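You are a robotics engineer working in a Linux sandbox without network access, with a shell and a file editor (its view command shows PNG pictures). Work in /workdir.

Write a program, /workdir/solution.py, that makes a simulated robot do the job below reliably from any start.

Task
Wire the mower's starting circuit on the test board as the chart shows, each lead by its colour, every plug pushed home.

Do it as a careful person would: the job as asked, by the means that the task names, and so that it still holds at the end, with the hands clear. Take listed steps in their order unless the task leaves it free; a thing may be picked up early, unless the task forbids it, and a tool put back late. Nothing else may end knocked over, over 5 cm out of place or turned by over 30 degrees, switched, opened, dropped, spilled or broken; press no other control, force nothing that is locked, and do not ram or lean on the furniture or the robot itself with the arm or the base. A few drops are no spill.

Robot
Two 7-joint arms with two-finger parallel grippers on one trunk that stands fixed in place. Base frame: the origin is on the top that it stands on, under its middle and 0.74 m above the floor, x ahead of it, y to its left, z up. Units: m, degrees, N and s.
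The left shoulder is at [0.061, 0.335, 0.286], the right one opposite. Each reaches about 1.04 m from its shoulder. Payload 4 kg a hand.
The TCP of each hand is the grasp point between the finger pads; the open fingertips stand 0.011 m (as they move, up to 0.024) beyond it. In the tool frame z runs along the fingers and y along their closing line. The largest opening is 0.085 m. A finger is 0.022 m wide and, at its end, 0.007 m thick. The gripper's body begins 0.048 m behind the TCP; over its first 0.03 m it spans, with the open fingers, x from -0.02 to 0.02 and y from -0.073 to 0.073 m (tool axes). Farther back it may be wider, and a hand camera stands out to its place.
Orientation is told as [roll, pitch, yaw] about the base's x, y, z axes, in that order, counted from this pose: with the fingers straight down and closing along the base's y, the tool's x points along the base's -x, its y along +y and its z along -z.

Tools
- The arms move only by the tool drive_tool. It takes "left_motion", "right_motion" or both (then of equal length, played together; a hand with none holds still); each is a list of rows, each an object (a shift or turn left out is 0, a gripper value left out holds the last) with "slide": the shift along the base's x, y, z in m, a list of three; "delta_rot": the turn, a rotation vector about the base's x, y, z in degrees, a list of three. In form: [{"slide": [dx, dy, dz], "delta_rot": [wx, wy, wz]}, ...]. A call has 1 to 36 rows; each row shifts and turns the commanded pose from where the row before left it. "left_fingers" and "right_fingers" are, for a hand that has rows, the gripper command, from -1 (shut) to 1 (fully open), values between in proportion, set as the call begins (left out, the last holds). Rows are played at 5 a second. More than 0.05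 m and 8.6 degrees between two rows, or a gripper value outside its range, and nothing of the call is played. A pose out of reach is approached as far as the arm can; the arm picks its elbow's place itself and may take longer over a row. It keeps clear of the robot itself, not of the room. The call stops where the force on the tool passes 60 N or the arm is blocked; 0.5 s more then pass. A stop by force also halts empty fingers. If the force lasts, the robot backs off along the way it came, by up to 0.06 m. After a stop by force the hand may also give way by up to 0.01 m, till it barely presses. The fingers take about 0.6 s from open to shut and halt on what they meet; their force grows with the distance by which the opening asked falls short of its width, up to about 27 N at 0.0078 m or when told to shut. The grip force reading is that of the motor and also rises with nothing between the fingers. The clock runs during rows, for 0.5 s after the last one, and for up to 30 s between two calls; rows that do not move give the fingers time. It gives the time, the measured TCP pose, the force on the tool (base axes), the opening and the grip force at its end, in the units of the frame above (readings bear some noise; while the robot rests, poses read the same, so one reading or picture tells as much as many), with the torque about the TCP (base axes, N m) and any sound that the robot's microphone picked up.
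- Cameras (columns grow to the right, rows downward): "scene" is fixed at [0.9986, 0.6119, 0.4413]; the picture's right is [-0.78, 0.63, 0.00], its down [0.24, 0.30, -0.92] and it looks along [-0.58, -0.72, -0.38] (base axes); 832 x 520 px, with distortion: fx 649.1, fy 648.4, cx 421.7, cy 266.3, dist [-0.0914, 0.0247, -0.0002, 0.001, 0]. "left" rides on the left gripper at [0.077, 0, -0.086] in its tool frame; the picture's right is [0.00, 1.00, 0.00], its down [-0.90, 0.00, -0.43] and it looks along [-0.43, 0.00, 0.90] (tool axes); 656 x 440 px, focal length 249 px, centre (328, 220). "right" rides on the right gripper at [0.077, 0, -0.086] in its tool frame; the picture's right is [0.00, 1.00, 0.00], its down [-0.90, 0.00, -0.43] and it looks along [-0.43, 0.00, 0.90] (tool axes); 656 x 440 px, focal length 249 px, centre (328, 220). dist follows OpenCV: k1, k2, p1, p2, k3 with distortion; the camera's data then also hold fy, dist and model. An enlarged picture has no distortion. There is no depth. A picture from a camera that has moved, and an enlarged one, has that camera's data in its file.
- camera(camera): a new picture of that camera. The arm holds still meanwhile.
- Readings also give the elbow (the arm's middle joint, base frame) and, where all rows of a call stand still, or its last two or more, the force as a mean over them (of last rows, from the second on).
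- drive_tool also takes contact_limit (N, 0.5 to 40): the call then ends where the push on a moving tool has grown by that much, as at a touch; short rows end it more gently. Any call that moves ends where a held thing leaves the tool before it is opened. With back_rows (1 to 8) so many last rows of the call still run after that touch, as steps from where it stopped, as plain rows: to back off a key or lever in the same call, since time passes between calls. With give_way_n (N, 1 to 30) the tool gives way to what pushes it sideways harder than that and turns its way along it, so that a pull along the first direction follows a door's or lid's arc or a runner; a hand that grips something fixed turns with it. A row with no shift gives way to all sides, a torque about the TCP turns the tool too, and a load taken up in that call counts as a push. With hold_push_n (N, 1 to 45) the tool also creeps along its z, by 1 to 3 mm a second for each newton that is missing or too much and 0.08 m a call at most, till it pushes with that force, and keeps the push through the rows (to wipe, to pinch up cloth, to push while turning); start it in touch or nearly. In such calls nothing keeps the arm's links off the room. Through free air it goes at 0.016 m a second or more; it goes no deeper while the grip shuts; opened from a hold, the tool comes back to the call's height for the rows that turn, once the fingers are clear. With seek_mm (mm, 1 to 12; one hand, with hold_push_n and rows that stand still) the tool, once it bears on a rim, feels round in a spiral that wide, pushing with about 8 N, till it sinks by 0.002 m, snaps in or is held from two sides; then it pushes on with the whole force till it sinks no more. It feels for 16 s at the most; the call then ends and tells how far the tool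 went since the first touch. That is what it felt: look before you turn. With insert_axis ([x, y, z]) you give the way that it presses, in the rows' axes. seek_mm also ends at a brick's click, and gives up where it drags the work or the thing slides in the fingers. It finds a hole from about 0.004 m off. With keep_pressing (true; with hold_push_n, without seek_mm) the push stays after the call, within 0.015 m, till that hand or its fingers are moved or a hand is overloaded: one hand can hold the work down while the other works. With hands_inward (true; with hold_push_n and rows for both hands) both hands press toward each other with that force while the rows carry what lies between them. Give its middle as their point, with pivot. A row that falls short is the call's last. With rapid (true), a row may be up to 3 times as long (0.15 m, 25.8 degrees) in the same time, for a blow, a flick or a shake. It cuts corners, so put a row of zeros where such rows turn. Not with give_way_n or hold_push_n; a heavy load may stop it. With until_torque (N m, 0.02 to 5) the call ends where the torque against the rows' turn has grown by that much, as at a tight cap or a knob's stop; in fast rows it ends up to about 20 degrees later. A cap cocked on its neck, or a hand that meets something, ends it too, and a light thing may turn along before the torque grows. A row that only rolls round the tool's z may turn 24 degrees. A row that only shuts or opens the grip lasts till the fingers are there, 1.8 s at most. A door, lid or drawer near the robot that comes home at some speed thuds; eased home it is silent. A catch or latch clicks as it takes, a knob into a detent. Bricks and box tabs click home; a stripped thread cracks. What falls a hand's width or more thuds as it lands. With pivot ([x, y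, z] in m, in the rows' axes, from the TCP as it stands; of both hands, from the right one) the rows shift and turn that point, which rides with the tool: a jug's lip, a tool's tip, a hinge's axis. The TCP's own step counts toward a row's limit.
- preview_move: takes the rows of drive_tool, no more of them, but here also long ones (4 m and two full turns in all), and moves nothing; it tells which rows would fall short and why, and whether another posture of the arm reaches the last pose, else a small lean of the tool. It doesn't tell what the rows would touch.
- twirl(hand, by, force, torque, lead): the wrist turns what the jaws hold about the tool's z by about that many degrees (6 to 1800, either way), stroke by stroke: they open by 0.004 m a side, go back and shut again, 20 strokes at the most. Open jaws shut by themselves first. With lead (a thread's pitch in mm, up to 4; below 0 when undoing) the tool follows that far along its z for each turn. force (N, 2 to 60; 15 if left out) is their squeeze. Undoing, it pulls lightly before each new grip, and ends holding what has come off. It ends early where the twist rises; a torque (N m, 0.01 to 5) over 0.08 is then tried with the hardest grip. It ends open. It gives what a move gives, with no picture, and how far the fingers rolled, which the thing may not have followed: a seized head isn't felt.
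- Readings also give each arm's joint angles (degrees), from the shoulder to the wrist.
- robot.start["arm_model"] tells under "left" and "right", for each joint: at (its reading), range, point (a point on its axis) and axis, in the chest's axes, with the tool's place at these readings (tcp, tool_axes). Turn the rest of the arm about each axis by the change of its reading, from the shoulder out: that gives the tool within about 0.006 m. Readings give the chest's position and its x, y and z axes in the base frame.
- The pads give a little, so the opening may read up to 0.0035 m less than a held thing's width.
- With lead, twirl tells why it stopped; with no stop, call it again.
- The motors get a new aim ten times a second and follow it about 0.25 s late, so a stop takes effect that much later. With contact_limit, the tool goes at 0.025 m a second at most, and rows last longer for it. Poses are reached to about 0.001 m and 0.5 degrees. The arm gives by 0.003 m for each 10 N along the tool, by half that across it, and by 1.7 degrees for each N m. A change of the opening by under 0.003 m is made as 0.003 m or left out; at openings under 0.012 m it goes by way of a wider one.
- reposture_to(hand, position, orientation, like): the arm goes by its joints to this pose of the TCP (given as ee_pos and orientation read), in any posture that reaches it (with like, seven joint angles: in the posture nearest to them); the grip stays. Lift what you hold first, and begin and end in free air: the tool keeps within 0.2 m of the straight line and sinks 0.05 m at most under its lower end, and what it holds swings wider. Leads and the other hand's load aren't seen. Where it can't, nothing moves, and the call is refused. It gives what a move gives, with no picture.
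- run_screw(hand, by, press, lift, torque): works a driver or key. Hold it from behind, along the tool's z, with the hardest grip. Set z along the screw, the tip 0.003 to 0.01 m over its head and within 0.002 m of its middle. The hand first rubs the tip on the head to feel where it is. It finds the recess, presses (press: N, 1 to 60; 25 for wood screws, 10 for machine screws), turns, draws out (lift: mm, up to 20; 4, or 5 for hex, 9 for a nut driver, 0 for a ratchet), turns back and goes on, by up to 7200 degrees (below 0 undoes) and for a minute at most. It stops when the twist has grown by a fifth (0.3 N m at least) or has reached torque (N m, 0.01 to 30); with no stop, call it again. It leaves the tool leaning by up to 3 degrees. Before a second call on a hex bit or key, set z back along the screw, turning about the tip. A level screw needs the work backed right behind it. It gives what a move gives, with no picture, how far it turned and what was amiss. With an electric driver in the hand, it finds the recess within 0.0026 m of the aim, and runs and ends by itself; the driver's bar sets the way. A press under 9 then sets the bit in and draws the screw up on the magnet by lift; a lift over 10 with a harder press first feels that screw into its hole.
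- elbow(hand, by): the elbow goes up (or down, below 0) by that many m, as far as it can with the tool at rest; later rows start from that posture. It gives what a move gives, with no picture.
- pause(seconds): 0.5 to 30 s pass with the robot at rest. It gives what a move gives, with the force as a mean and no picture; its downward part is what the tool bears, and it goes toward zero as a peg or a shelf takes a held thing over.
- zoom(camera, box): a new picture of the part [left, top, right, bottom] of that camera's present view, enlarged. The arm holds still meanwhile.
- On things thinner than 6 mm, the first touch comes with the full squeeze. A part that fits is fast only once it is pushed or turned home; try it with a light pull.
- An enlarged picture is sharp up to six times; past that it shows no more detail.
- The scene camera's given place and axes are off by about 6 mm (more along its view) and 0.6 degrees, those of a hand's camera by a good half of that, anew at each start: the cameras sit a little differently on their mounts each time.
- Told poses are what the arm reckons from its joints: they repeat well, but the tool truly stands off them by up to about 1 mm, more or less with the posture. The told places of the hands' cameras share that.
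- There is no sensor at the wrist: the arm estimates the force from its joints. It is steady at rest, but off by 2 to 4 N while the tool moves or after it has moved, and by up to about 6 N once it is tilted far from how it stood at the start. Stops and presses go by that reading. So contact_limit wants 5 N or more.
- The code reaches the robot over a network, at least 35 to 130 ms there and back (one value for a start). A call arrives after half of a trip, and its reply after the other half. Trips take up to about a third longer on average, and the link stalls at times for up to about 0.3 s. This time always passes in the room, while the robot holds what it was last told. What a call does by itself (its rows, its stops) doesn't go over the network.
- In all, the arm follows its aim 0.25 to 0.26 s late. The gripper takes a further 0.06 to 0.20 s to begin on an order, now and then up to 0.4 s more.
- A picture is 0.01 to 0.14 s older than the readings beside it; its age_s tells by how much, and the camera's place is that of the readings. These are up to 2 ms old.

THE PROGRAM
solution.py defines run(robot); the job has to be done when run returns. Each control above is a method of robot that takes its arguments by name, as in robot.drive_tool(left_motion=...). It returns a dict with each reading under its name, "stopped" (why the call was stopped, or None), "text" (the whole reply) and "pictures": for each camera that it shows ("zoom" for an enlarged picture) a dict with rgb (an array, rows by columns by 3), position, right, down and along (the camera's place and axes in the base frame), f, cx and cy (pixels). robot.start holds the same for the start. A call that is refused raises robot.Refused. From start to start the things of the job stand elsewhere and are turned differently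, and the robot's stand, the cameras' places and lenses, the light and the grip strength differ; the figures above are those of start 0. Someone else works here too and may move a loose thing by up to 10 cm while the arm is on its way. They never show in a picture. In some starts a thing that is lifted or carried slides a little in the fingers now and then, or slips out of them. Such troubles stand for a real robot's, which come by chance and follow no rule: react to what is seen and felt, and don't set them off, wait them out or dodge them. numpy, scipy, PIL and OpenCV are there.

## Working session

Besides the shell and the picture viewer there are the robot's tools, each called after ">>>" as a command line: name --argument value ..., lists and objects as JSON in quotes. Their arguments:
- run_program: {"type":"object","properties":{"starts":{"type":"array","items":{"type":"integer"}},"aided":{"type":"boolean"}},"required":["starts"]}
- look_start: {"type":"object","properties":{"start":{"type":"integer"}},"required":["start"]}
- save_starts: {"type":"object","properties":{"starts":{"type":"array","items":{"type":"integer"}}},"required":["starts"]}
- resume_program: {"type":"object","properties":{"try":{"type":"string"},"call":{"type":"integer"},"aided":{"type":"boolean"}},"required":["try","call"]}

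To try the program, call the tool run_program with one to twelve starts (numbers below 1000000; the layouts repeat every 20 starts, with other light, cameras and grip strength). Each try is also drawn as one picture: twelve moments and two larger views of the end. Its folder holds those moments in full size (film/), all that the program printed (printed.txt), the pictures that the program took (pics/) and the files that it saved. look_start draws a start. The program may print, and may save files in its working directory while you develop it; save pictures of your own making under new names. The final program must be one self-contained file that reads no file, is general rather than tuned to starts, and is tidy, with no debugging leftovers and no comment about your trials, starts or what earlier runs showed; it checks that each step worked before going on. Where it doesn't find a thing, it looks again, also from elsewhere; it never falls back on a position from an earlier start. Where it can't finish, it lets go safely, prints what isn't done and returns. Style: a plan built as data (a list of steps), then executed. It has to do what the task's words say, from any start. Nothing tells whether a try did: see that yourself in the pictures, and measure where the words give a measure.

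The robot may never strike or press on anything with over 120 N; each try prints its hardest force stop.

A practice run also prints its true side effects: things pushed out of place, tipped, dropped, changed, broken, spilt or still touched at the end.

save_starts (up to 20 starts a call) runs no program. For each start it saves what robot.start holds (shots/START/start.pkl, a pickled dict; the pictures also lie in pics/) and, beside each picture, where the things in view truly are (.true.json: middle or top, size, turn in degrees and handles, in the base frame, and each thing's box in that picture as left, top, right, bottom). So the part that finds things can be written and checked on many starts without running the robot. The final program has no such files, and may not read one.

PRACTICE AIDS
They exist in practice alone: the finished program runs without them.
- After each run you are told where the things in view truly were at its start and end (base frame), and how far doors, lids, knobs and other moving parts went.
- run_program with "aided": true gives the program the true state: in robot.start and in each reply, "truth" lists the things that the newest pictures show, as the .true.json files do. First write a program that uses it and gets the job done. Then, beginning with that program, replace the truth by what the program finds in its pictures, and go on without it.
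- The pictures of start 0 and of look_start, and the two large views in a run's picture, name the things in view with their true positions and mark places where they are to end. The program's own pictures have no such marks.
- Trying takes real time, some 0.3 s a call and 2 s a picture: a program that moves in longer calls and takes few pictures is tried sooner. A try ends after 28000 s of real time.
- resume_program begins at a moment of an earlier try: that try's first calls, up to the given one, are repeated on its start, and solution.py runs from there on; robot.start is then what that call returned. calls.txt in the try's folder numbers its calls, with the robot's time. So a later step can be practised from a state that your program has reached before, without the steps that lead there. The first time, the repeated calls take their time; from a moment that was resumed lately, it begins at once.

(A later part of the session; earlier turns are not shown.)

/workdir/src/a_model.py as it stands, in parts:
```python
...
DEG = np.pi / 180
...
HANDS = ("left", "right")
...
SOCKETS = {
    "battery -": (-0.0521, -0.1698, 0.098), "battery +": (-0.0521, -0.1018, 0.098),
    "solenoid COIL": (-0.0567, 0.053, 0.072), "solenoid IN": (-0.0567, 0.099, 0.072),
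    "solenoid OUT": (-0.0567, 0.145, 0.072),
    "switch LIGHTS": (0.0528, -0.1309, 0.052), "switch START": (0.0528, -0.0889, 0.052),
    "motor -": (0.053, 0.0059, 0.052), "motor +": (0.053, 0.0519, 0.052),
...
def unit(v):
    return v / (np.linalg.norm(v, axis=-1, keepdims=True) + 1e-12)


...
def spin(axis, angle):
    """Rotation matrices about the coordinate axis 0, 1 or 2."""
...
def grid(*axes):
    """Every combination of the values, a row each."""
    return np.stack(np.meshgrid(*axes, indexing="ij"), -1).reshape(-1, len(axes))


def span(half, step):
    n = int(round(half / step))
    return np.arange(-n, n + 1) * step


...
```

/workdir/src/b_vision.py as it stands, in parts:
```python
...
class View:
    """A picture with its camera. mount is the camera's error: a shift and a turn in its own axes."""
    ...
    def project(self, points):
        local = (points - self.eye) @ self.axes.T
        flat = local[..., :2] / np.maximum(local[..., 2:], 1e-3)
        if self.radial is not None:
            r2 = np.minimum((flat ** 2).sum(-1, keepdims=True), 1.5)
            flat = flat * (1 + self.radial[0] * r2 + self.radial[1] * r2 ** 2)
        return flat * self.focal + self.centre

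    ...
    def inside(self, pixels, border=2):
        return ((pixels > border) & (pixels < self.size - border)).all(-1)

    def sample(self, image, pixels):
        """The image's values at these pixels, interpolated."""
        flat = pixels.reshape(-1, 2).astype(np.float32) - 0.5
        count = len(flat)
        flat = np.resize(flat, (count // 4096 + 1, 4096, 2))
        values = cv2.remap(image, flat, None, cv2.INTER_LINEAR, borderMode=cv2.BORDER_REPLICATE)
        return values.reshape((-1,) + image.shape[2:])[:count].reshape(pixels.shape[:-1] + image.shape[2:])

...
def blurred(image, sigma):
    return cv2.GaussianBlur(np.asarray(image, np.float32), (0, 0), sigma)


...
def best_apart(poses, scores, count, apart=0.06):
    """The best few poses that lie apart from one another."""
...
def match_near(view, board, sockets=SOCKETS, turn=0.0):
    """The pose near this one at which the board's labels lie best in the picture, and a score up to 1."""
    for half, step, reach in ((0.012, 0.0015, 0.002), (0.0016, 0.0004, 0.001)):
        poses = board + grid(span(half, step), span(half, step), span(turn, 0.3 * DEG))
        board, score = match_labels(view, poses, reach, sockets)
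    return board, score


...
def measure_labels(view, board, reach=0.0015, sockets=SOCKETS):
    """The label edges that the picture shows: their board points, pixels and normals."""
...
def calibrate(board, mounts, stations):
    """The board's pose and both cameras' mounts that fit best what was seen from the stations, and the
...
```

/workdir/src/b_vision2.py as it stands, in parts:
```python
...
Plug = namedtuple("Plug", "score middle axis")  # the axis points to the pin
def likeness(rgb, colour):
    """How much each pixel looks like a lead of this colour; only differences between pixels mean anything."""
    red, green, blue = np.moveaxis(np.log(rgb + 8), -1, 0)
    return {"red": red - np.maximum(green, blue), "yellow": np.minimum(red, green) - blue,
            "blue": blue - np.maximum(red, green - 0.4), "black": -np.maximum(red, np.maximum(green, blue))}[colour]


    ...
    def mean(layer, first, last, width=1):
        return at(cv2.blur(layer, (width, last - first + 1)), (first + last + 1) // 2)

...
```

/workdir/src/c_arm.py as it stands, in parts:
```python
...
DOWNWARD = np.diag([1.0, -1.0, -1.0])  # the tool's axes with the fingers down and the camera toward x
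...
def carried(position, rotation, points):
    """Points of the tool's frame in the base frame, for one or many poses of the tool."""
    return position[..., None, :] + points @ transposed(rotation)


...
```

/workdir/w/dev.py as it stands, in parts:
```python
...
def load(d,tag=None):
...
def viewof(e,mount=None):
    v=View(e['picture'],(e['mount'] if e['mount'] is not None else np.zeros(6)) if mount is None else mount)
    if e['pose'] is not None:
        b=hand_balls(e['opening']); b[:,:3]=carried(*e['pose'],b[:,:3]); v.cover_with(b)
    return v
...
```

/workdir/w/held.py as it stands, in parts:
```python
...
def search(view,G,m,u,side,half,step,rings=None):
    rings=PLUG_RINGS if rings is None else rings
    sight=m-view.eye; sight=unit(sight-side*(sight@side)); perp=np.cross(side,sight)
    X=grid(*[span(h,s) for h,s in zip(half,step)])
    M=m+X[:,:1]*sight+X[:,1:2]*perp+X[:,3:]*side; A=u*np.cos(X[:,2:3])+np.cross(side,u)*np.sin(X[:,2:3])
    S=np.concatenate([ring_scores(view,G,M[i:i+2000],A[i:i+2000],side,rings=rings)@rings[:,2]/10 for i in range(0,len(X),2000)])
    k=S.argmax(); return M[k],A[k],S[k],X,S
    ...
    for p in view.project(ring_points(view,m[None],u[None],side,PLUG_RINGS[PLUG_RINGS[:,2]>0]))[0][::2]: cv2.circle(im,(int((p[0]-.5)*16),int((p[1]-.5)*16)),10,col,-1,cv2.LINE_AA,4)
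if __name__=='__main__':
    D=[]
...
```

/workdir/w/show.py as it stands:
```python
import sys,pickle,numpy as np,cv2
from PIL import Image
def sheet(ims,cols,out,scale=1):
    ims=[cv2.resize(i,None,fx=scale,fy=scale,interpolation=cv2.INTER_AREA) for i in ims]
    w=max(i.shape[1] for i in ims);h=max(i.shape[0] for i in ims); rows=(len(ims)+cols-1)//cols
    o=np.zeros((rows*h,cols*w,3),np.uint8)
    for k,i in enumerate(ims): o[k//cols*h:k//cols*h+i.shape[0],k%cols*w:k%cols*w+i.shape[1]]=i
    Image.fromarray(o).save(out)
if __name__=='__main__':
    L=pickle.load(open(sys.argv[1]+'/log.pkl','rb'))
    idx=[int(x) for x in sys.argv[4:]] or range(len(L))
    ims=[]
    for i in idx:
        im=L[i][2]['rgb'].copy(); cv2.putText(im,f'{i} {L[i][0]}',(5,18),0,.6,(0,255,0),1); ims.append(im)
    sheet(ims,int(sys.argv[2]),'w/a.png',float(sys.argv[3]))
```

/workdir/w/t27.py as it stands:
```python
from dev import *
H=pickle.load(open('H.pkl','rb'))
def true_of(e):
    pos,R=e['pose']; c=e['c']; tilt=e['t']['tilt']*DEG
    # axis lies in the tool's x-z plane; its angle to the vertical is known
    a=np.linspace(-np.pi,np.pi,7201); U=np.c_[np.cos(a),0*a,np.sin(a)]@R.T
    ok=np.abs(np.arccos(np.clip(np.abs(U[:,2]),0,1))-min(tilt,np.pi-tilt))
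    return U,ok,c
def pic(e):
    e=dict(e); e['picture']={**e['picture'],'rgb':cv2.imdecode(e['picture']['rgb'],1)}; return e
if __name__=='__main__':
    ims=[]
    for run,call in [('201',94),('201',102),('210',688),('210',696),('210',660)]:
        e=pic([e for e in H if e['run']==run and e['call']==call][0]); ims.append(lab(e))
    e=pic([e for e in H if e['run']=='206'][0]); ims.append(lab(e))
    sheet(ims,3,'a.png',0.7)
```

View /workdir/w/a.png

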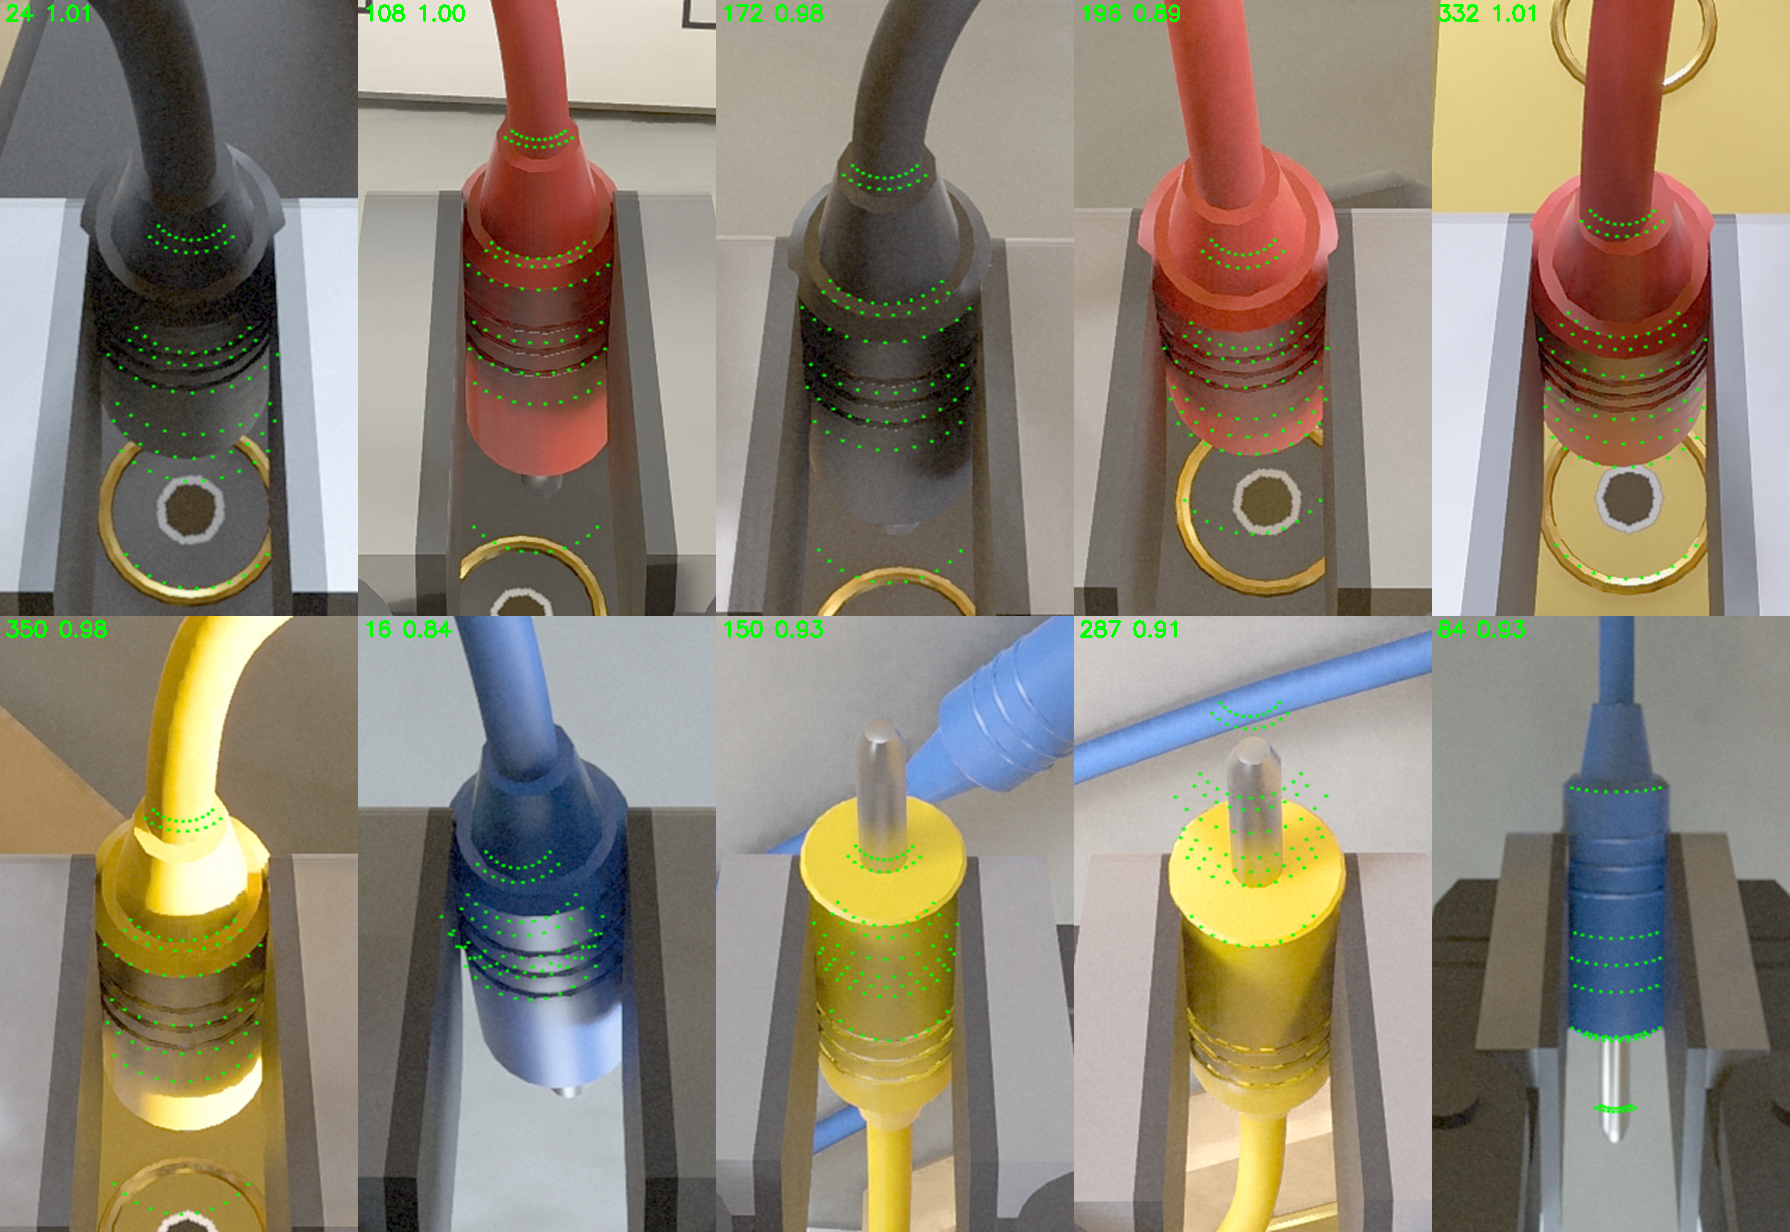

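```bash
cd /workdir/w; cat > t30.py <<'E'
from t27 import *
import re
N={}
for e in H:
    if e['run'] not in N: N[e['run']]=[(int(l[1:].split()[0]),l) for l in open(f"/workdir/runs/017_start{e['run']}/notes.txt") if '] move ' in l]
    l=[l for c,l in N[e['run']] if c<e['call']][-1]
    s=eval(re.search(r'\[[^t\]]*\]',l).group(0)); e['grip']=(s[5],s[6])
    a=(spin(1,-s[5]*DEG)@DOWNWARD@spin(2,s[6]*DEG))[0]
    pos,R=e['pose']; tilt=e['t']['tilt']*DEG
    t=np.linspace(-np.pi,np.pi,7200,endpoint=False); U=np.c_[np.cos(t),0*t,np.sin(t)]@R.T
    miss=np.abs(np.arccos(np.clip(-U[:,2],-1,1))-tilt)
    U=U[(miss<=np.roll(miss,1))&(miss<=np.roll(miss,-1))&(miss<miss.min()+0.02)]
    e['nominal']=R@a; e['cands']=U[np.argsort(-U@(R@a))][:2 if e['t']['tilt']<15 else 1]
pickle.dump(H,open('H.pkl','wb'))
d=np.array([np.degrees(np.arccos(min(1,e['cands'][0]@e['nominal']))) for e in H]); print(np.percentile(d,[50,75,90,97,100]))
E
python3 t30.py
cat > held2.py <<'E'
from held import *
PLUG_RINGS = np.array([  # circles round a plug's axis: how far along, radius, and how sure an edge is to show there
    (0.015, 0.0059, 2), (-0.001, 0.006, 0.7), (-0.004, 0.006, 0.7), (-0.007, 0.006, 0.7), (-0.012, 0.006, 1.5),
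    (-0.013, 0.005, 1), (-0.013, 0.004, 1), (-0.021, 0.0027, 1), (-0.021, 0.002, 0.5),
    (0.003, 0.006, -1), (0.007, 0.006, -1), (0.011, 0.006, -1), (-0.0098, 0.006, -1), (-0.0157, 0.0036, -1), (-0.0183, 0.0031, -1)])

def fit_held(view, colour, expected, side, pw=0.03):
    """The plug between the fingers, which close along side, as its rings show near the expected one; with a score."""
    image, random = np.dstack([np.log(view.rgb + 12), likeness(view.rgb, colour)]), np.random.default_rng(0)
    near = np.cross(expected.axis, side)
    near *= np.sign(near @ (view.eye - expected.middle))
    sight = unit(np.cross(side, np.cross(expected.middle - view.eye, side)))
    frame, arc = np.array([sight, np.cross(side, sight), side]), np.radians(np.linspace(-54, 54, 15))
    along, radius, weights = PLUG_RINGS.T[..., None]

    def plugs(x):
        cos, sin = np.cos(x[:, 3:]), np.sin(x[:, 3:])
        return expected.middle + x[:, :3] @ frame, cos * expected.axis + sin * near, cos * near - sin * expected.axis

    def scores(x, blur):
        slopes = [cv2.Sobel(blurred(image, blur), -1, *order, scale=blur / 6) for order in ((0, 1), (1, 0))]
        middles, axes, nears = (part[:, None, None] for part in plugs(x))
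        pixels = view.project(middles + along[..., None] * axes + (radius * np.cos(arc))[..., None] * nears
                              + (radius * np.sin(arc))[..., None] * side)
        tangent = unit(np.gradient(pixels, axis=2))
        slope = view.sample(slopes[0], pixels) * tangent[..., :1] - view.sample(slopes[1], pixels) * tangent[..., 1:]
        slope = slope.reshape(len(x), -1, 3, 5, 4).mean(3)
        edges = np.linalg.norm(slope[..., :3], axis=-1)
        fall = -slope[:, 0, :, 3] * np.sign(unit(view.project(expected.middle + 0.01 * expected.axis) - view.project(expected.middle)) @ [-tangent[0,0,7,1], tangent[0,0,7,0]])
        return (edges / (edges + 0.03) * weights).sum((1, 2)) / 15 + CW*(fall / (np.abs(fall) + 0.03)).mean(1)*(colour!='black')

    def merits(x, blur):
        return scores(x, blur) - pw * np.log1p((x / [0.0015, 0.0025, 0.0008, 6 * DEG]) ** 2).sum(1)

    tries = grid([0], span(0.006, 0.0002), [0], span(18 * DEG, 0.75 * DEG))
    scale = view.scale(expected.middle)
    finds = []
    for x in best_apart(tries[:, [1, 3, 0, 2]] * [1, 0.018, 1, 1], merits(tries, 0.00017 * scale), 6, 0.0007):
        x = np.array([0, x[0], 0, x[1] / 0.018])
        for size, blur in ((1, 0.00014), (0.6, 0.0001), (0.4, 0.00007), (0.2, 0.00007)):
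            near_x = x + size * random.normal(size=(250, 4)) * [0.002, 0.0002, 0.0005, 0.8 * DEG] * (np.arange(250) > 0)[:, None]
            merit = merits(near_x, max(0.7, blur * scale))
            x = near_x[merit.argmax()]
        finds.append((merit.max(), *x))
    score, *x = max(finds)
    return Plug(score, *(part[0] for part in plugs(np.array([x]))[:2]))
CW=0.3
if __name__=='__main__':
    rnd=np.random.default_rng(int(sys.argv[1])); out=[]; t0=time.time()
    big=len(sys.argv)>2
    for k,e in list(enumerate(H))[int(sys.argv[1])%2::2]:
        if e['grip'][0]<10: continue
        e=pic(e); v=viewof(e); pos,R=e['pose']; side=R[:,1]
        u=unit(e['cands'].mean(0)); m=e['c']-0.004*u; m=m-side*((m-pos)@side)
        w=np.cross(side,u); th=rnd.normal()*(5 if big else 3)*DEG
        ex=Plug(0,m+rnd.normal()*0.001*w+(rnd.uniform(-.005,.005) if big else rnd.normal()*0.001)*u,u*np.cos(th)+w*np.sin(th))
        p=fit_held(v,e['colour'],ex,side)
        errs=[((p.middle+0.029*p.axis-e['c']-0.025*cu), np.cross(cu,p.axis)@side/DEG,cu) for cu in e['cands']]
        tip,da,cu=min(errs,key=lambda x:abs(x[1]))
        out.append((k,np.array([tip@cu,tip@np.cross(side,cu),tip@side])*1000,da,p,ex,(u@v.axes[2]),e['colour']))
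    pickle.dump(out,open(f'held_{sys.argv[1]}.pkl','wb')); print((time.time()-t0)/len(out))
E
cat > held3.py <<'E'
from held import *
out=sum([pickle.load(open(f'held_{i}.pkl','rb')) for i in sys.argv[1:]],[])
for name,S in (('cord side',[o for o in out if H[o[0]]['grip'][1]]),('pin side',[o for o in out if not H[o[0]]['grip'][1]])):
    E=np.abs([np.r_[o[1],o[2]] for o in S]); print(name,len(S)); print(np.percentile(E,[50,75,90,97,100],axis=0).round(1).tolist()); print('score',np.percentile([o[3].score for o in S],[0,3,10,50]).round(2))
    B=[o for o in S if abs(o[1][0])>3.5 or abs(o[1][1])>(3.5 if name=='cord side' else 6) or o[3].score<0.5]; print(len(B))
    for o in B[:14]: e=H[o[0]]; print(o[0],e['run'],e['call'],o[6],e['grip'],e['t']['tilt'],o[1].round(1),round(o[2],1),round(o[3].score,2))
E
python3 held2.py 0 & python3 held2.py 1; wait; python3 held3.py 0 1
```

```text
[ 1.1    2.8    6.43  10.829 21.2  ]
0.47070468465487164
0.4729697909018006
cord side 334
[[0.7, 0.6, 0.4, 0.5], [1.1, 1.0, 0.8, 0.7], [1.6, 1.7, 1.2, 1.1], [2.3, 3.2, 1.6, 2.0], [4.0, 6.4, 3.7, 7.1]]
score [0.54 0.85 0.92 1.16]
6
172 207 741 black (30.0, 180.0) 1 [-1.5 -6.4 -1. ] -7.1 0.83
350 214 98 yellow (30.0, 180.0) 1 [ 0.9 -4.5  0.6] -0.4 0.86
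360 214 751 red (23.0, 180.0) 1 [-4.  -2.6 -0.7] -0.6 1.3
23 201 1262 black (30.0, 180.0) 10 [-2.4 -5.5 -0.4] -6.6 0.73
231 208 1298 blue (37.0, 180.0) 12 [ 1.8  6.2 -0.1] 5.4 0.54
427 215 1244 black (30.0, 180.0) 90 [0.8 3.7 0.2] 0.5 0.94
pin side 56
[[0.5, 0.7, 0.5, 1.2], [0.8, 1.2, 1.0, 1.7], [1.4, 1.9, 1.4, 3.3], [2.0, 3.0, 1.8, 3.9], [2.6, 4.7, 3.0, 4.8]]
score [0.93 1.01 1.04 1.33]
0
```

```bash
cd /workdir/w; cat > t31.py <<'E'
from held import *
out=sum([pickle.load(open(f'held_{i}.pkl','rb')) for i in (0,1)],[])
from collections import defaultdict
D=defaultdict(list)
for o in out:
    e=H[o[0]]; D[e['run'],e['hand']].append((o[3].middle+0.004*o[3].axis-e['c'])@e['pose'][1]*1000)
for k in sorted(D): print(k,len(D[k]),np.median(D[k],0).round(1),np.std(D[k],0).round(1))
ims=[]
for run,hand in [('214','left'),('214','right'),('215','left'),('215','right'),('217','left'),('217','right'),('201','left'),('201','right')]:
    S=[e for e in H if e['run']==run and e['hand']==hand and e['grip'][1]==180 and e['grip'][0]>10]
    if not S: continue
    e=pic(S[0]); v=viewof(e); im=e['picture']['rgb'].astype(np.float32); im=(255*(im/im.max())**0.55).astype(np.uint8)
    P=np.array([(0.011,s*(e['opening']/2+t),z) for s in (1,-1) for t in (0,0.007) for z in (0.024,0.0)])
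    for p in v.project(carried(*e['pose'],P)): cv2.circle(im,(int(p[0]),int(p[1])),3,(0,255,0),-1)
    cv2.putText(im,f"{run} {hand}",(5,20),0,.7,(0,255,0),2); ims.append(im)
sheet(ims,4,'a.png',0.7)
E
python3 t31.py; grep -h calibrated ../runs/017_start21[45]/notes.txt | cut -c1-330
```

```text
('201', 'left') 7 [-0.1 -0.3 -0. ] [0.4 0.4 1.3]
('201', 'right') 20 [0.3 0.3 0.8] [0.8 0.6 0.8]
('204', 'left') 10 [-0.1  0.1 -0.2] [0.6 0.8 1. ]
('204', 'right') 22 [-0.6 -0.3  0.1] [0.8 0.6 0.8]
('205', 'left') 4 [-0.5  0.5  0.2] [0.7 0.6 0.4]
('205', 'right') 21 [ 0.3 -0.4 -0. ] [0.9 0.5 0.8]
('206', 'left') 17 [-0.5 -0.2 -0.2] [0.8 0.5 0.9]
('206', 'right') 31 [0.5 0.2 0.3] [0.8 0.5 1. ]
('207', 'left') 13 [ 0.   0.  -0.7] [0.5 0.5 0.7]
('207', 'right') 23 [ 0.4 -0.1  0.1] [0.6 0.5 1.1]
('208', 'left') 20 [ 0.1  0.4 -0.2] [0.8 0.4 0.9]
('208', 'right') 26 [ 0.8 -0.5 -0.2] [0.7 0.5 0.8]
('209', 'left') 20 [0.1 0.1 0.2] [0.6 0.4 0.6]
('209', 'right') 24 [ 0.3  0.  -0.1] [0.8 0.6 0.7]
('210', 'left') 2 [0.  0.5 0.2] [0.2 0.7 0.6]
('210', 'right') 24 [0.6 1.1 0.2] [0.7 0.9 0.8]
('212', 'left') 15 [-0.  -0.   0.6] [0.5 0.6 0.5]
('212', 'right') 12 [0.7 0.3 0.5] [0.6 0.3 0.7]
('214', 'left') 6 [0.3 0.5 0.9] [1.3 0.2 1.8]
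('214', 'right') 27 [ 0.5 -1.  -0.2] [0.8 1.3 1.1]
('215', 'left') 12 [-0.2 -0.1  0.5] [0.9 0.5 1.1]
('215', 'right') 20 [1.6 0.1 2.2] [0.8 0.4 1.1]
('217', 'left') 2 [ 0.8 -0.4 -0.4] [0.  0.  0.8]
('217', 'right') 12 [ 0.4  1.2 -0.2] [0.8 0.7 0.7]
[29 t69] calibrated [ 0.2115 -0.4986 -0.0018] {'left': array([ 0.0004, -0.0012, -0.0066, -0.0028, -0.0026,  0.0026]), 'right': array([ 0., -0.,  0.,  0., -0., -0.])} 0.1147
[43 t103] calibrated [ 0.2123 -0.4996  0.0052] {'left': array([-0.0002, -0.002 , -0.0067, -0.0039,  0.0013, -0.0029]), 'right': array([-0.0029, -0.0029, -0.0016,  0.0001, -0.0026, -0.0084])} 0.1419
[41 t85] calibrated [ 0.2135 -0.3979  0.0017] {'left': array([-0.0022,  0.0002,  0.0077, -0.0045,  0.0013, -0.002 ]), 'right': array([-0., -0., -0.,  0., -0., -0.])} 0.0856
[56 t122] calibrated [ 0.2131 -0.3991 -0.0006] {'left': array([-0.0025, -0.0006,  0.0083, -0.0035,  0.001 ,  0.0023]), 'right': array([-0.0037, -0.0006,  0.0002, -0.0103, -0.0015, -0.0077])} 0.1623
```

View /workdir/w/a.png

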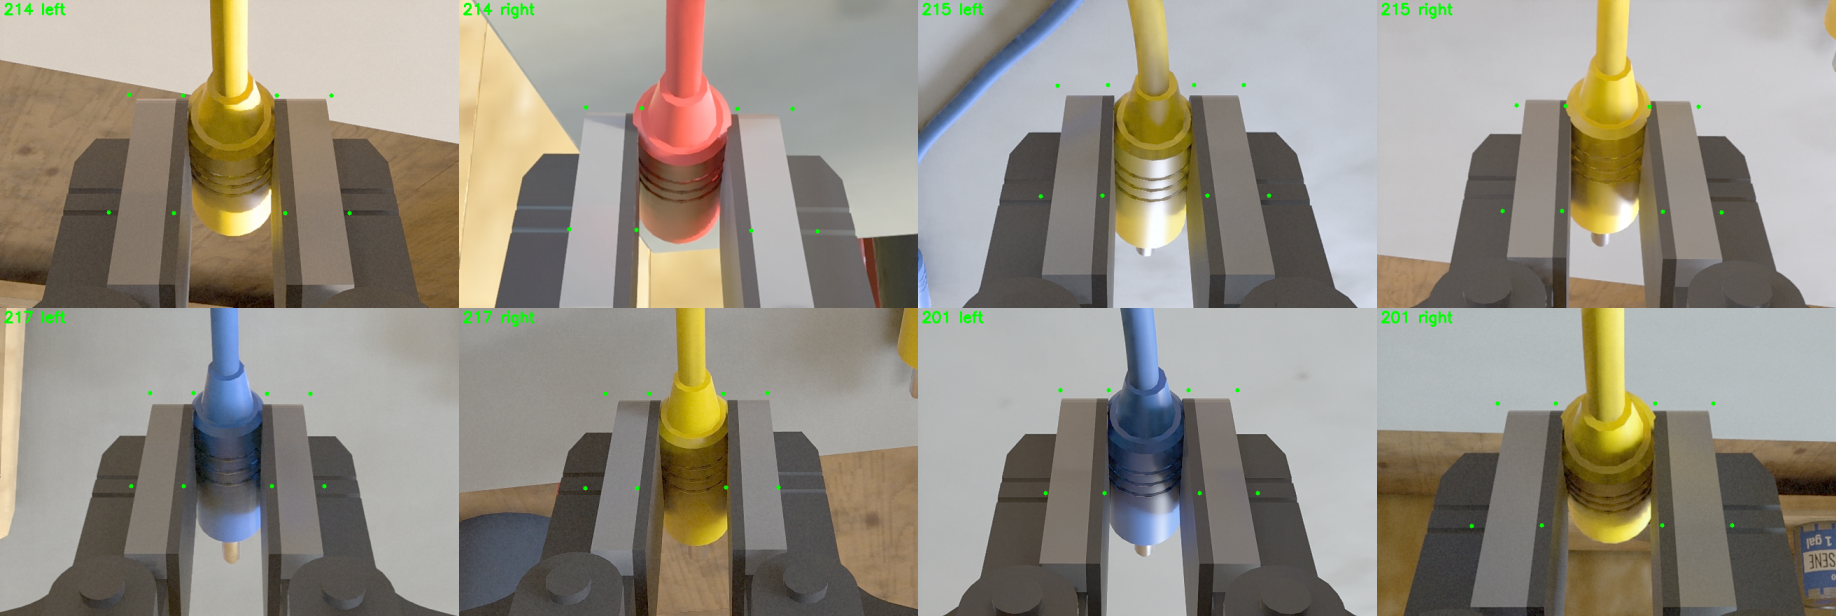

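```bash
cd /workdir/w; cat > t32.py <<'E'
from dev import *
F=[]
for d in sorted(glob.glob('/workdir/runs/017*')):
    n={'left':0,'right':0}
    with open(d+'/log.pkl','rb') as f:
        while True:
            try: e=pickle.load(f)
            except EOFError: break
            if e['pose'] is None or e['call']<60 or abs(e['opening']-0.022)>0.002: continue
            v=View({**e['picture'],'rgb':np.zeros((440,656,3))},e['mount'])
            P=carried(*e['pose'],np.array([(0.011,s*0.02,z) for s in (1,-1) for z in (0.026,-0.017)]))
            if v.inside(v.project(P)).all() and n[e['hand']]<10:
                e['truth']=None; e['run']=d[-3:]; F.append(e); n[e['hand']]+=1
pickle.dump(F,open('F.pkl','wb')); print(len(F), np.percentile([e['picture']['f'] for e in F],[0,25,50,75,100]), np.percentile([e['opening'] for e in F],[0,25,50,75,100]))
F.sort(key=lambda e:-e['picture']['f']); ims=[]
for e in F[:3]+F[100:200:34]:
    e['picture']['rgb']=cv2.imdecode(e['picture']['rgb'],1); v=viewof(e)
    Y,Z=np.meshgrid(np.arange(-0.03,0.03,0.0001),np.arange(0.03,-0.022,-0.0001))
    im=v.sample(v.rgb,v.project(carried(*e['pose'],np.stack([0*Y+0.011,Y,Z],-1).reshape(-1,3)).reshape(Y.shape+(3,))))
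    ims.append((255*(im/im.max())**0.6).astype(np.uint8))
sheet(ims,3,'a.png',0.9)
E
python3 t32.py
```

```text
240 [ 248.8  248.8  248.8  387.  1210.6] [0.0215 0.022  0.0221 0.0223 0.0224]
```

View /workdir/w/a.png

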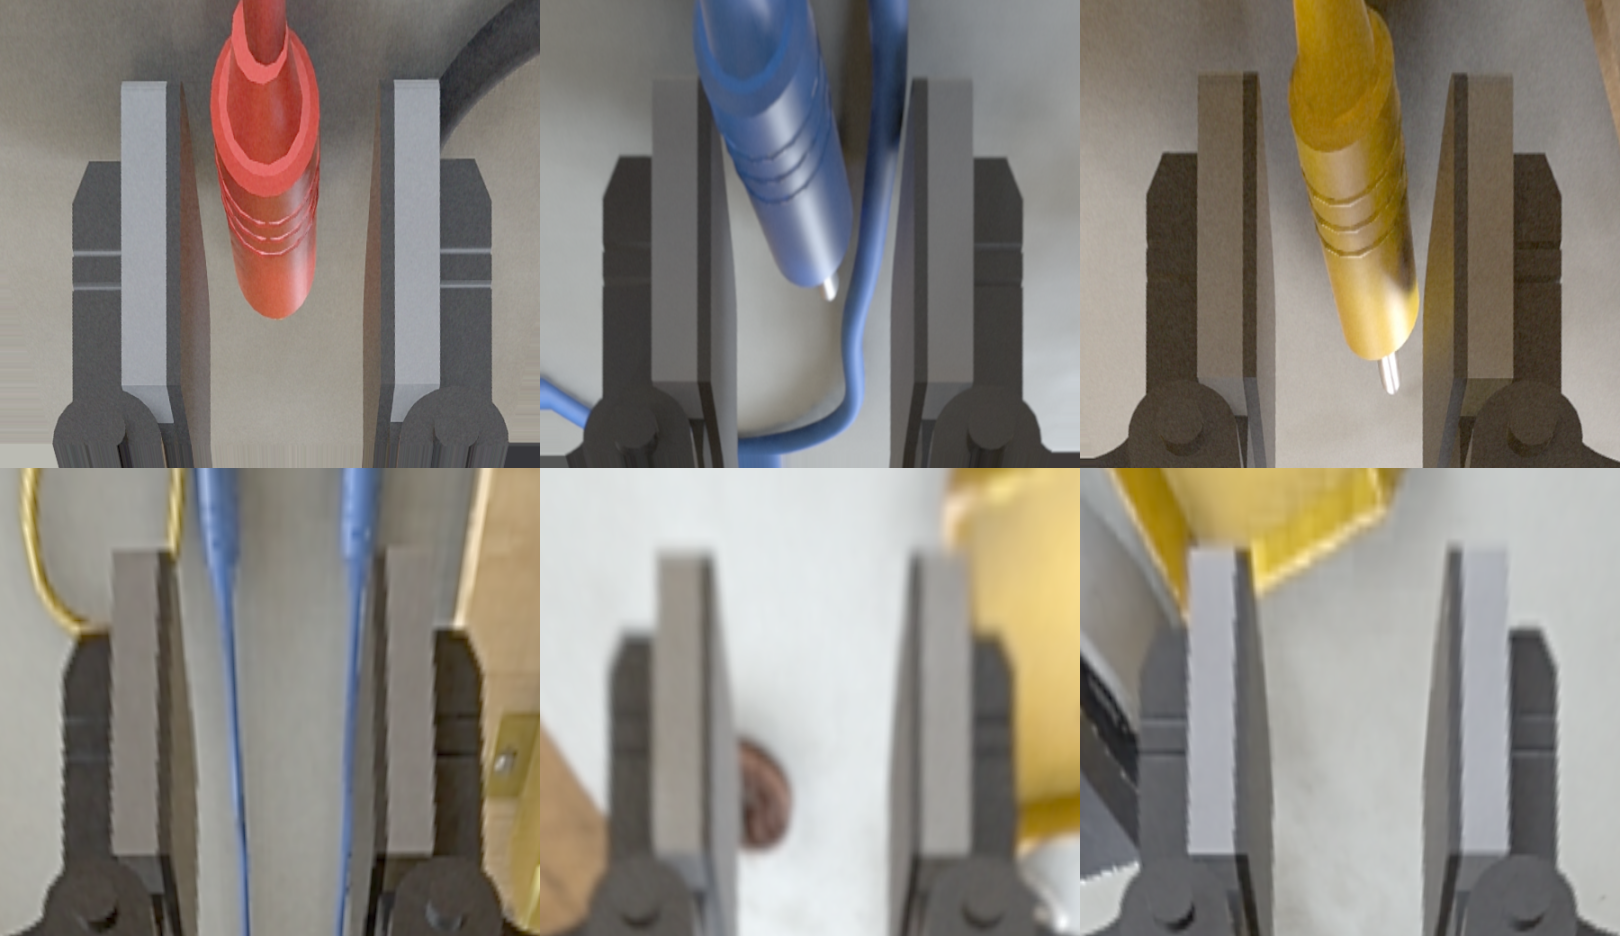

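```bash
cd /workdir/w; cat > t33.py <<'E'
from dev import *
from collections import defaultdict
F=pickle.load(open('F.pkl','rb'))
def prof(e):
    v=viewof(e); Y,Z=np.meshgrid(np.arange(-0.025,0.025,0.0001),np.arange(-0.02,0.028,0.0001))
    im=np.log(v.sample(v.rgb,v.project(carried(*e['pose'],np.stack([0*Y+0.011,Y,Z],-1).reshape(-1,3)).reshape(Y.shape+(3,))))+12)
    im=blurred(im,1.5); y,z=Y[0],Z[:,0]
    gy=np.gradient(im[(z>-0.008)&(z<0.009)].mean((0,2)))
    def pk(g,x,lo,hi): m=(x>lo)&(x<hi); return x[m][g[m].argmax()]
    ys=[pk(gy,y,-0.021,-0.015),pk(-gy,y,-0.016,-0.011),pk(gy,y,0.011,0.016),pk(-gy,y,0.015,0.021)]
    m=((y>ys[0]+.001)&(y<ys[1]-.001))|((y>ys[2]+.001)&(y<ys[3]-.001))
    gz=np.linalg.norm(np.gradient(im[:,m],axis=0),axis=-1).mean(1)
    return np.r_[np.mean(ys),ys[1]-ys[0],ys[3]-ys[2],(ys[2]-ys[1])-e['opening'],pk(gz,z,-0.0165,-0.009),pk(gz,z,0.018,0.026)]*1000
D=defaultdict(list)
for e in F:
    e['picture']['rgb']=cv2.imdecode(e['picture']['rgb'],1); D[e['run'],e['hand']].append(prof(e))
for k in sorted(D): print(k,np.median(D[k],0).round(1),np.std(D[k],0).round(1))
print(np.median([np.median(v,0) for v in D.values()],0))
E
python3 t33.py
```

```text
('201', 'left') [  0.4   5.2   5.2   2.8 -13.6  20.2] [0.3 0.1 0.1 0.1 0.4 0.4]
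('201', 'right') [ -0.3   5.2   5.3   2.9 -12.6  22.1] [0.2 0.1 0.1 0.2 0.5 0.7]
('204', 'left') [ -0.2   5.3   5.3   2.8 -12.9  21.3] [0.3 0.1 0.1 0.3 0.6 0.6]
('204', 'right') [  0.1   5.2   5.2   3.1 -12.9  21. ] [0.4 0.1 0.1 0.3 0.6 1.6]
('205', 'left') [ -0.2   5.5   5.5   2.8 -13.2  21.3] [0.6 0.3 0.3 0.2 0.4 0.9]
('205', 'right') [  0.1   5.2   5.2   3.1 -13.   21.4] [0.3 0.1 0.4 0.5 0.5 0.8]
('206', 'left') [ -0.2   5.2   5.1   2.8 -13.4  20.5] [0.4 0.  0.1 0.1 0.2 1.1]
('206', 'right') [ -0.1   5.2   5.2   3.  -12.6  21.3] [0.5 0.1 0.1 0.2 0.7 0.8]
('207', 'left') [ -0.2   5.6   5.7   2.4 -13.6  20.4] [0.3 0.2 0.2 0.3 0.6 1.1]
('207', 'right') [ -0.2   5.4   5.3   2.9 -12.8  21.4] [0.2 0.1 0.1 0.1 0.3 0.4]
('208', 'left') [ -0.1   5.3   5.3   3.1 -12.3  22.4] [0.4 0.1 0.1 0.2 0.7 0.9]
('208', 'right') [ -0.    5.3   5.3   3.1 -12.   22.5] [0.5 0.1 0.1 0.2 0.7 1.4]
('209', 'left') [  0.1   5.2   5.3   3.  -12.6  21.2] [0.2 0.1 0.1 0.1 0.3 0.9]
('209', 'right') [  0.2   5.3   5.4   2.9 -12.2  21.9] [0.5 0.1 0.1 0.2 0.3 1.7]
('210', 'left') [ -0.5   5.2   5.2   2.9 -12.9  20.8] [0.4 0.1 0.2 0.1 0.4 0.5]
('210', 'right') [  0.9   5.3   5.2   2.8 -13.2  21.1] [0.6 0.1 0.  0.2 0.4 0.7]
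('212', 'left') [ -0.6   5.3   5.3   3.  -12.5  21.9] [0.3 0.1 0.1 0.1 0.3 0.6]
('212', 'right') [  0.3   5.3   5.3   3.4 -11.1  23.6] [0.3 0.1 0.1 0.2 0.5 0.6]
('214', 'left') [  0.3   5.3   5.3   3.  -12.5  22.3] [0.4 0.1 0.1 0.2 0.6 1.2]
('214', 'right') [ -0.8   5.5   5.4   3.2 -12.1  22.5] [0.4 0.1 0.1 0.2 0.4 0.6]
('215', 'left') [ -0.1   5.3   5.3   3.1 -12.5  21.9] [0.5 0.1 0.1 0.2 0.7 1.1]
('215', 'right') [ 0.5  5.4  5.4  2.9 -9.  25.7] [0.2 0.1 0.1 0.1 0.2 0.6]
('217', 'left') [ -0.1   5.4   5.3   2.8 -12.4  21.7] [0.1 0.2 0.1 0.2 0.6 1.3]
('217', 'right') [  0.9   5.2   5.2   2.9 -12.4  22. ] [0.2 0.1 0.6 0.6 0.7 0.7]
[ -0.0938   5.3      5.3      2.95   -12.6     21.575 ]
```

```bash
cd /workdir/w; cat > t34.py <<'E'
from dev import *
exec(open('t33.py').read().split('D=defaultdict')[0])
for run,hand in (('210','right'),('205','left'),('208','right')):
  for e in F:
    if e['run']==run and e['hand']==hand:
        pos,R=e['pose']; p=e['picture']; p['rgb']=cv2.imdecode(p['rgb'],1)
        print(e['call'],e['tag'][:10],np.round((p['position']-pos)@R*1000,2),np.round(np.array(p['along'])@R*1000,1),np.round(R[2],2),prof(e).round(1)[[0,4,5]],e['opening'],p.get('age_s'))
E
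python3 t34.py
```

```text
62 search/sur [ 77.25   0.39 -86.35] [-431.1    0.7  902.3] [ 0.1  -0.25 -0.96] [  1.2 -13.   21.2] 0.0221 0.037
64 search/sur [ 77.27   0.57 -86.19] [-431.3    0.5  902.2] [ 0.1  -0.25 -0.96] [  1.4 -12.8  21.3] 0.0221 0.029
66 search/sur [ 77.27   0.57 -86.19] [-431.2    0.4  902.2] [ 0.1  -0.25 -0.96] [  1.4 -12.8  21.3] 0.0221 0.036
74 search/loc [ 76.21  -0.55 -86.07] [-429.6   -2.8  902.9] [ 0.17 -0.   -0.98] [ -0.  -13.6  20.3] 0.0221 0.045
98 search/loc [ 76.57   0.48 -86.2 ] [-432.3   -1.9  901.7] [-0.28  0.   -0.96] [  1.1 -13.7  19.5] 0.0221 0.029
134 dev_seated [ 76.68  -0.34 -86.09] [-427.4    0.6  904.1] [ 0.89 -0.01 -0.45] [  0.5 -13.1  21.9] 0.0224 0.043
136 search/loc [ 76.12   0.04 -86.6 ] [-429.    -2.4  903.3] [ 0.38 -0.45 -0.81] [  0.6 -14.3  20.1] 0.0224 0.014
141 search/loc [ 76.73  -0.51 -86.2 ] [-429.    -2.2  903.3] [ 0.38 -0.38 -0.84] [  0.1 -13.2  21.1] 0.0224 0.018
144 search/loc [ 76.72  -0.68 -86.25] [-428.8   -2.1  903.4] [ 0.38 -0.38 -0.84] [ -0.2 -13.2  21.3] 0.0224 0.032
172 search/loc [ 76.69   0.55 -86.19] [-432.7   -1.2  901.6] [-0.28 -0.   -0.96] [  1.2 -13.6  20.5] 0.0216 0.02
445 dev_seated [ 76.56   0.58 -86.02] [-430.     1.9  902.8] [ 0.99 -0.02 -0.17] [  0.7 -13.5  21.9] 0.0223 0.026
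448 search/loc [ 77.25   0.46 -85.69] [-429.2    0.   903.2] [ 0.17 -0.   -0.98] [  0.4 -12.3  22.3] 0.0223 0.042
456 look_close [ 76.49   0.59 -85.62] [-429.9    0.9  902.8] [ 0.39  0.   -0.92] [  0.6 -12.8  20.9] 0.0223 0.02
476 search/loc [ 76.87  -0.77 -85.65] [-431.6   -0.9  902.2] [ 0.04  0.22 -0.97] [ -0.9 -13.1  21.3] 0.0216 0.029
484 look_close [ 76.4    0.36 -85.79] [-430.5    0.6  902.5] [ 0.31 -0.   -0.95] [  0.3 -13.2  20.6] 0.0216 0.032
504 search/loc [ 77.21  -0.61 -85.49] [-431.6   -0.4  902.1] [ 0.04  0.22 -0.97] [ -0.7 -12.6  22.1] 0.0216 0.029
513 look_close [ 76.17  -0.07 -86.09] [-430.4    0.2  902.5] [ 0.33  0.   -0.95] [ -0.2 -13.7  19.8] 0.0216 0.042
533 search/loc [ 76.89  -0.52 -85.93] [-431.1   -0.7  902.4] [ 0.04  0.22 -0.97] [ -0.6 -13.3  21.3] 0.0216 0.048
541 look_close [ 75.95  -0.21 -85.82] [-430.7    0.   902.5] [ 0.32  0.   -0.95] [ -0.3 -13.7  19.6] 0.0216 0.043
561 search/loc [ 76.9   -0.61 -85.72] [-430.9   -0.2  902.4] [ 0.04  0.22 -0.97] [ -0.7 -13.   21.5] 0.0216 0.046
60 search/sur [ 77.4    0.15 -85.96] [-430.6    3.1  902.5] [ 0.1  -0.25 -0.96] [  0.5 -11.8  22.4] 0.022 0.037
62 search/sur [ 77.4    0.15 -85.96] [-430.7    3.2  902.5] [ 0.1  -0.25 -0.96] [  0.5 -11.7  22.8] 0.022 0.024
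152 search/loc [ 77.22   0.29 -85.72] [-430.8    2.4  902.4] [-0.07  0.39 -0.92] [  0.6 -11.7  22.5] 0.0224 0.036
153 search/loc [ 77.27   0.21 -85.76] [-430.8    2.3  902.5] [-0.07  0.39 -0.92] [  0.4 -11.7  22.8] 0.0224 0.022
202 search/loc [ 76.11  -0.09 -85.65] [-431.4   -1.6  902.2] [-0.22  0.23 -0.95] [ -0.1 -13.   20.7] 0.022 0.042
208 search/loc [ 76.47  -0.57 -86.24] [-429.6   -0.9  903. ] [-0.29  0.   -0.96] [ -0.6 -12.9  21.1] 0.022 0.036
218 search/loc [ 76.82  -0.73 -86.46] [-425.5   -1.   905. ] [-0.12 -0.15 -0.98] [ -0.7 -12.1  22.5] 0.022 0.038
256 dev_seated [ 76.73  -0.77 -85.79] [-429.3   -1.4  903.2] [ 0.88  0.   -0.48] [ -0.9 -12.6  25.2] 0.022 0.032
259 search/loc [ 76.35  -0.01 -86.38] [-431.    -0.5  902.3] [-0.23  0.22 -0.95] [  0.  -13.4  19.9] 0.022 0.031
265 search/loc [ 77.27  -0.39 -85.87] [-428.1   -0.4  903.7] [-0.12 -0.15 -0.98] [ -0.4 -11.4  23.2] 0.022 0.047
```

```bash
cd /workdir/w; cat > t35.py <<'E'
from dev import *
C={}
for d in sorted(glob.glob('/workdir/runs/01[67]*')):
    L=[]
    with open(d+'/log.pkl','rb') as f:
        while True:
            try: e=pickle.load(f)
            except EOFError: break
            if e['call']>130: break
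            e['truth']=[t for t in e['truth'] or [] if 'board' in t['name']]
            L.append(e)
    C[d[-12:]]=L
pickle.dump({k:v for k,v in C.items() if k.startswith('017')},open('C.pkl','wb'))
L=C['017_start215']; print([(e['call'],e['tag'][:9],e['hand'][0]) for e in L][:30]); print(L[3]['truth'])
A=np.array([np.r_[(e['picture']['position']-e['pose'][0])@e['pose'][1],np.array(e['picture']['along'])@e['pose'][1]] for L in C.values() for e in L if e['pose'] is not None]); print(A.mean(0)*1000,A.std(0)*1000)
for k,L in list(C.items())[-6:]:
    A=np.array([np.r_[(e['picture']['position']-e['pose'][0])@e['pose'][1],np.array(e['picture']['along'])@e['pose'][1]] for e in L if e['hand']=='left']); print(k,A.mean(0)*1000)
for s in (0,1,2,3,4,5):
    st=pickle.load(open(f'/workdir/shots/{s}/start.pkl','rb'))
    for h in HANDS:
        R=Rotation.from_euler("xyz",st[f"{h}_orientation"],degrees=True).as_matrix()*[-1,1,-1]; p=st['pictures'][h]
        print(s,h,np.r_[(np.array(p['position'])-st[f'{h}_ee_pos'])@R,np.array(p['along'])@R]*1000,p['f'])
E
python3 t35.py
```

```text
[(3, 'find_boar', 's'), (9, 'find_boar', 'r'), (16, 'study_cha', 'l'), (18, 'study_cha', 'l'), (21, 'study_cha', 'l'), (22, 'study_cha', 'l'), (24, 'study_cha', 'l'), (25, 'study_cha', 'l'), (30, 'calibrate', 'l'), (33, 'calibrate', 'l'), (34, 'calibrate', 'l'), (38, 'calibrate', 'l'), (41, 'calibrate', 'l'), (47, 'calibrate', 'r'), (50, 'calibrate', 'r'), (53, 'calibrate', 'r'), (55, 'calibrate', 'r'), (56, 'calibrate', 'r'), (61, 'search/su', 'l'), (62, 'search/su', 'l'), (63, 'search/su', 'l'), (64, 'search/su', 'l'), (65, 'search/su', 'l'), (66, 'confirm/s', 'l'), (67, 'confirm/s', 'l'), (68, 'confirm/s', 'l'), (69, 'confirm/s', 'l'), (70, 'confirm/s', 'l'), (71, 'confirm/s', 'l'), (72, 'confirm/s',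 'l')]
[]
[  76.7821    0.0205  -86.0344 -430.1133   -0.2938  902.7732] [0.4462 0.5155 0.3922 1.1012 1.4597 0.5311]
017_start209 [  77.0881    0.0452  -85.8959 -430.1645   -1.6183  902.7517]
017_start210 [  76.6723   -0.0017  -85.9806 -430.4076   -0.2364  902.6501]
017_start212 [  76.953    -0.1732  -85.6857 -430.6489    0.4913  902.491 ]
017_start214 [  76.9875    0.3343  -85.7874 -430.2345   -0.2041  902.7195]
017_start215 [  76.2757   -0.4687  -85.8574 -429.7656    0.4665  902.942 ]
017_start217 [  77.0558   -0.6332  -85.7757 -429.6166    0.3046  903.0047]
0 left [  76.9    0.6  -85.8 -432.    -0.7  901.8] 248.8
0 right [  76.8   -0.6  -86.3 -431.7   -0.4  902. ] 248.8
1 left [  76.1013   -0.6672  -85.6    -429.999    -0.9505  902.8   ] 248.8
1 right [  77.1011    0.5654  -86.4    -429.8011   -0.2499  902.9   ] 248.8
2 left [  77.2   -0.4  -85.6 -430.4   -1.3  902.7] 248.8
2 right [  78.5995    0.3372  -85.     -430.0983   -1.3507  902.8   ] 248.8
3 left [  76.85      0.6498  -86.0355 -430.3252   -0.0246  902.6539] 248.8
3 right [  76.6496   -0.4495  -86.2348 -430.6254    0.2247  902.5547] 248.8
4 left [  77.3    0.3  -85.5 -431.1   -0.5  902.4] 248.8
4 right [  76.4988   -0.5832  -86.1011 -431.2988   -0.5219  902.2005] 248.8
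5 left [  77.5    0.   -85.5 -430.7   -0.5  902.4] 248.8
5 right [  76.5   -0.2  -86.2 -431.4   -1.3  902.2] 248.8
```

```bash
cd /workdir/w; cat > t36.py <<'E'
from dev import *
C=pickle.load(open('C.pkl','rb'))
LP=np.array([0.0768,0,-0.086]); t=np.arcsin(0.4302); LA=dict(right=[0,1,0],down=[-np.cos(t),0,-np.sin(t)],along=[-np.sin(t),0,np.cos(t)])
def tied(e,share=1):
    pos,R=e['pose']; p=e['picture']
    q={**p,'position':share*(pos+R@LP)+(1-share)*np.array(p['position']),**{k:unit(share*(R@v)+(1-share)*np.array(p[k])) for k,v in LA.items()}}
    return q
halves = [[name for name in SOCKETS if SOCKETS[name][1] * side > 0] for side in (1, -1)]
def stations(L,share):
    board=L[-1]['board']; mounts={h:[e for e in L if e['hand']==h][-1]['mount'] for h in HANDS}; S=[]; last=None
    for e in L:
        if not e['tag'].startswith('calibrate'): continue
        p=dict(e['picture'],rgb=cv2.imdecode(e['picture']['rgb'],1)); v=View(p,mounts[e['hand']]); 
        b,sc=match_near(v,board); m=measure_labels(v,b)
        v=View(dict(tied(e,share),rgb=p['rgb']))
        if last is not None and last['hand']==e['hand'] and np.linalg.norm(last['pose'][0]-e['pose'][0])<0.003: S[-1][1].append((v,m))
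        else: S.append((e['hand'],[(v,m)]))
        last=e
    return board,mounts,S
import scipy.optimize
_ls=least_squares
def least_squares(*a,**k):
    global FIT; FIT=_ls(*a,**k); return FIT
if __name__=='__main__':
  for k,L in C.items():
    out=[]
    for share in (0,0.5,1):
        board,mounts,S=stations(L,share); b,m,miss=calibrate(board,mounts,S); sl=FIT.x[15:].reshape(-1,6)
        out.append(f"{np.round(b*1000,1)} slack {1000*sl[:,:3].std():.2f} {1000*sl[:,3:].std():.2f}")
    print(k[-3:],' | '.join(out))
E
python3 t36.py; python3 - <<'E'
import json,glob
for s in (1,4,5,15,17):
    for f in glob.glob(f'/workdir/shots/{s}/pics/*scene*.true.json'):
        j=json.load(open(f)); j=j if isinstance(j,list) else j.get('things',j)
        print(s,[ (t['name'],t.get('centre') or t.get('top'),t.get('yaw')) for t in j if 'board' in t['name'] or 'batt' in t['name']][:2])
E
```

```text
1 []
4 []
5 []
15 []
17 []Traceback (most recent call last):
  File "/workdir/w/t36.py", line 28, in <module>
    board,mounts,S=stations(L,share); b,m,miss=calibrate(board,mounts,S); sl=FIT.x[15:].reshape(-1,6)
                                                                             ^^^
NameError: name 'FIT' is not defined
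```

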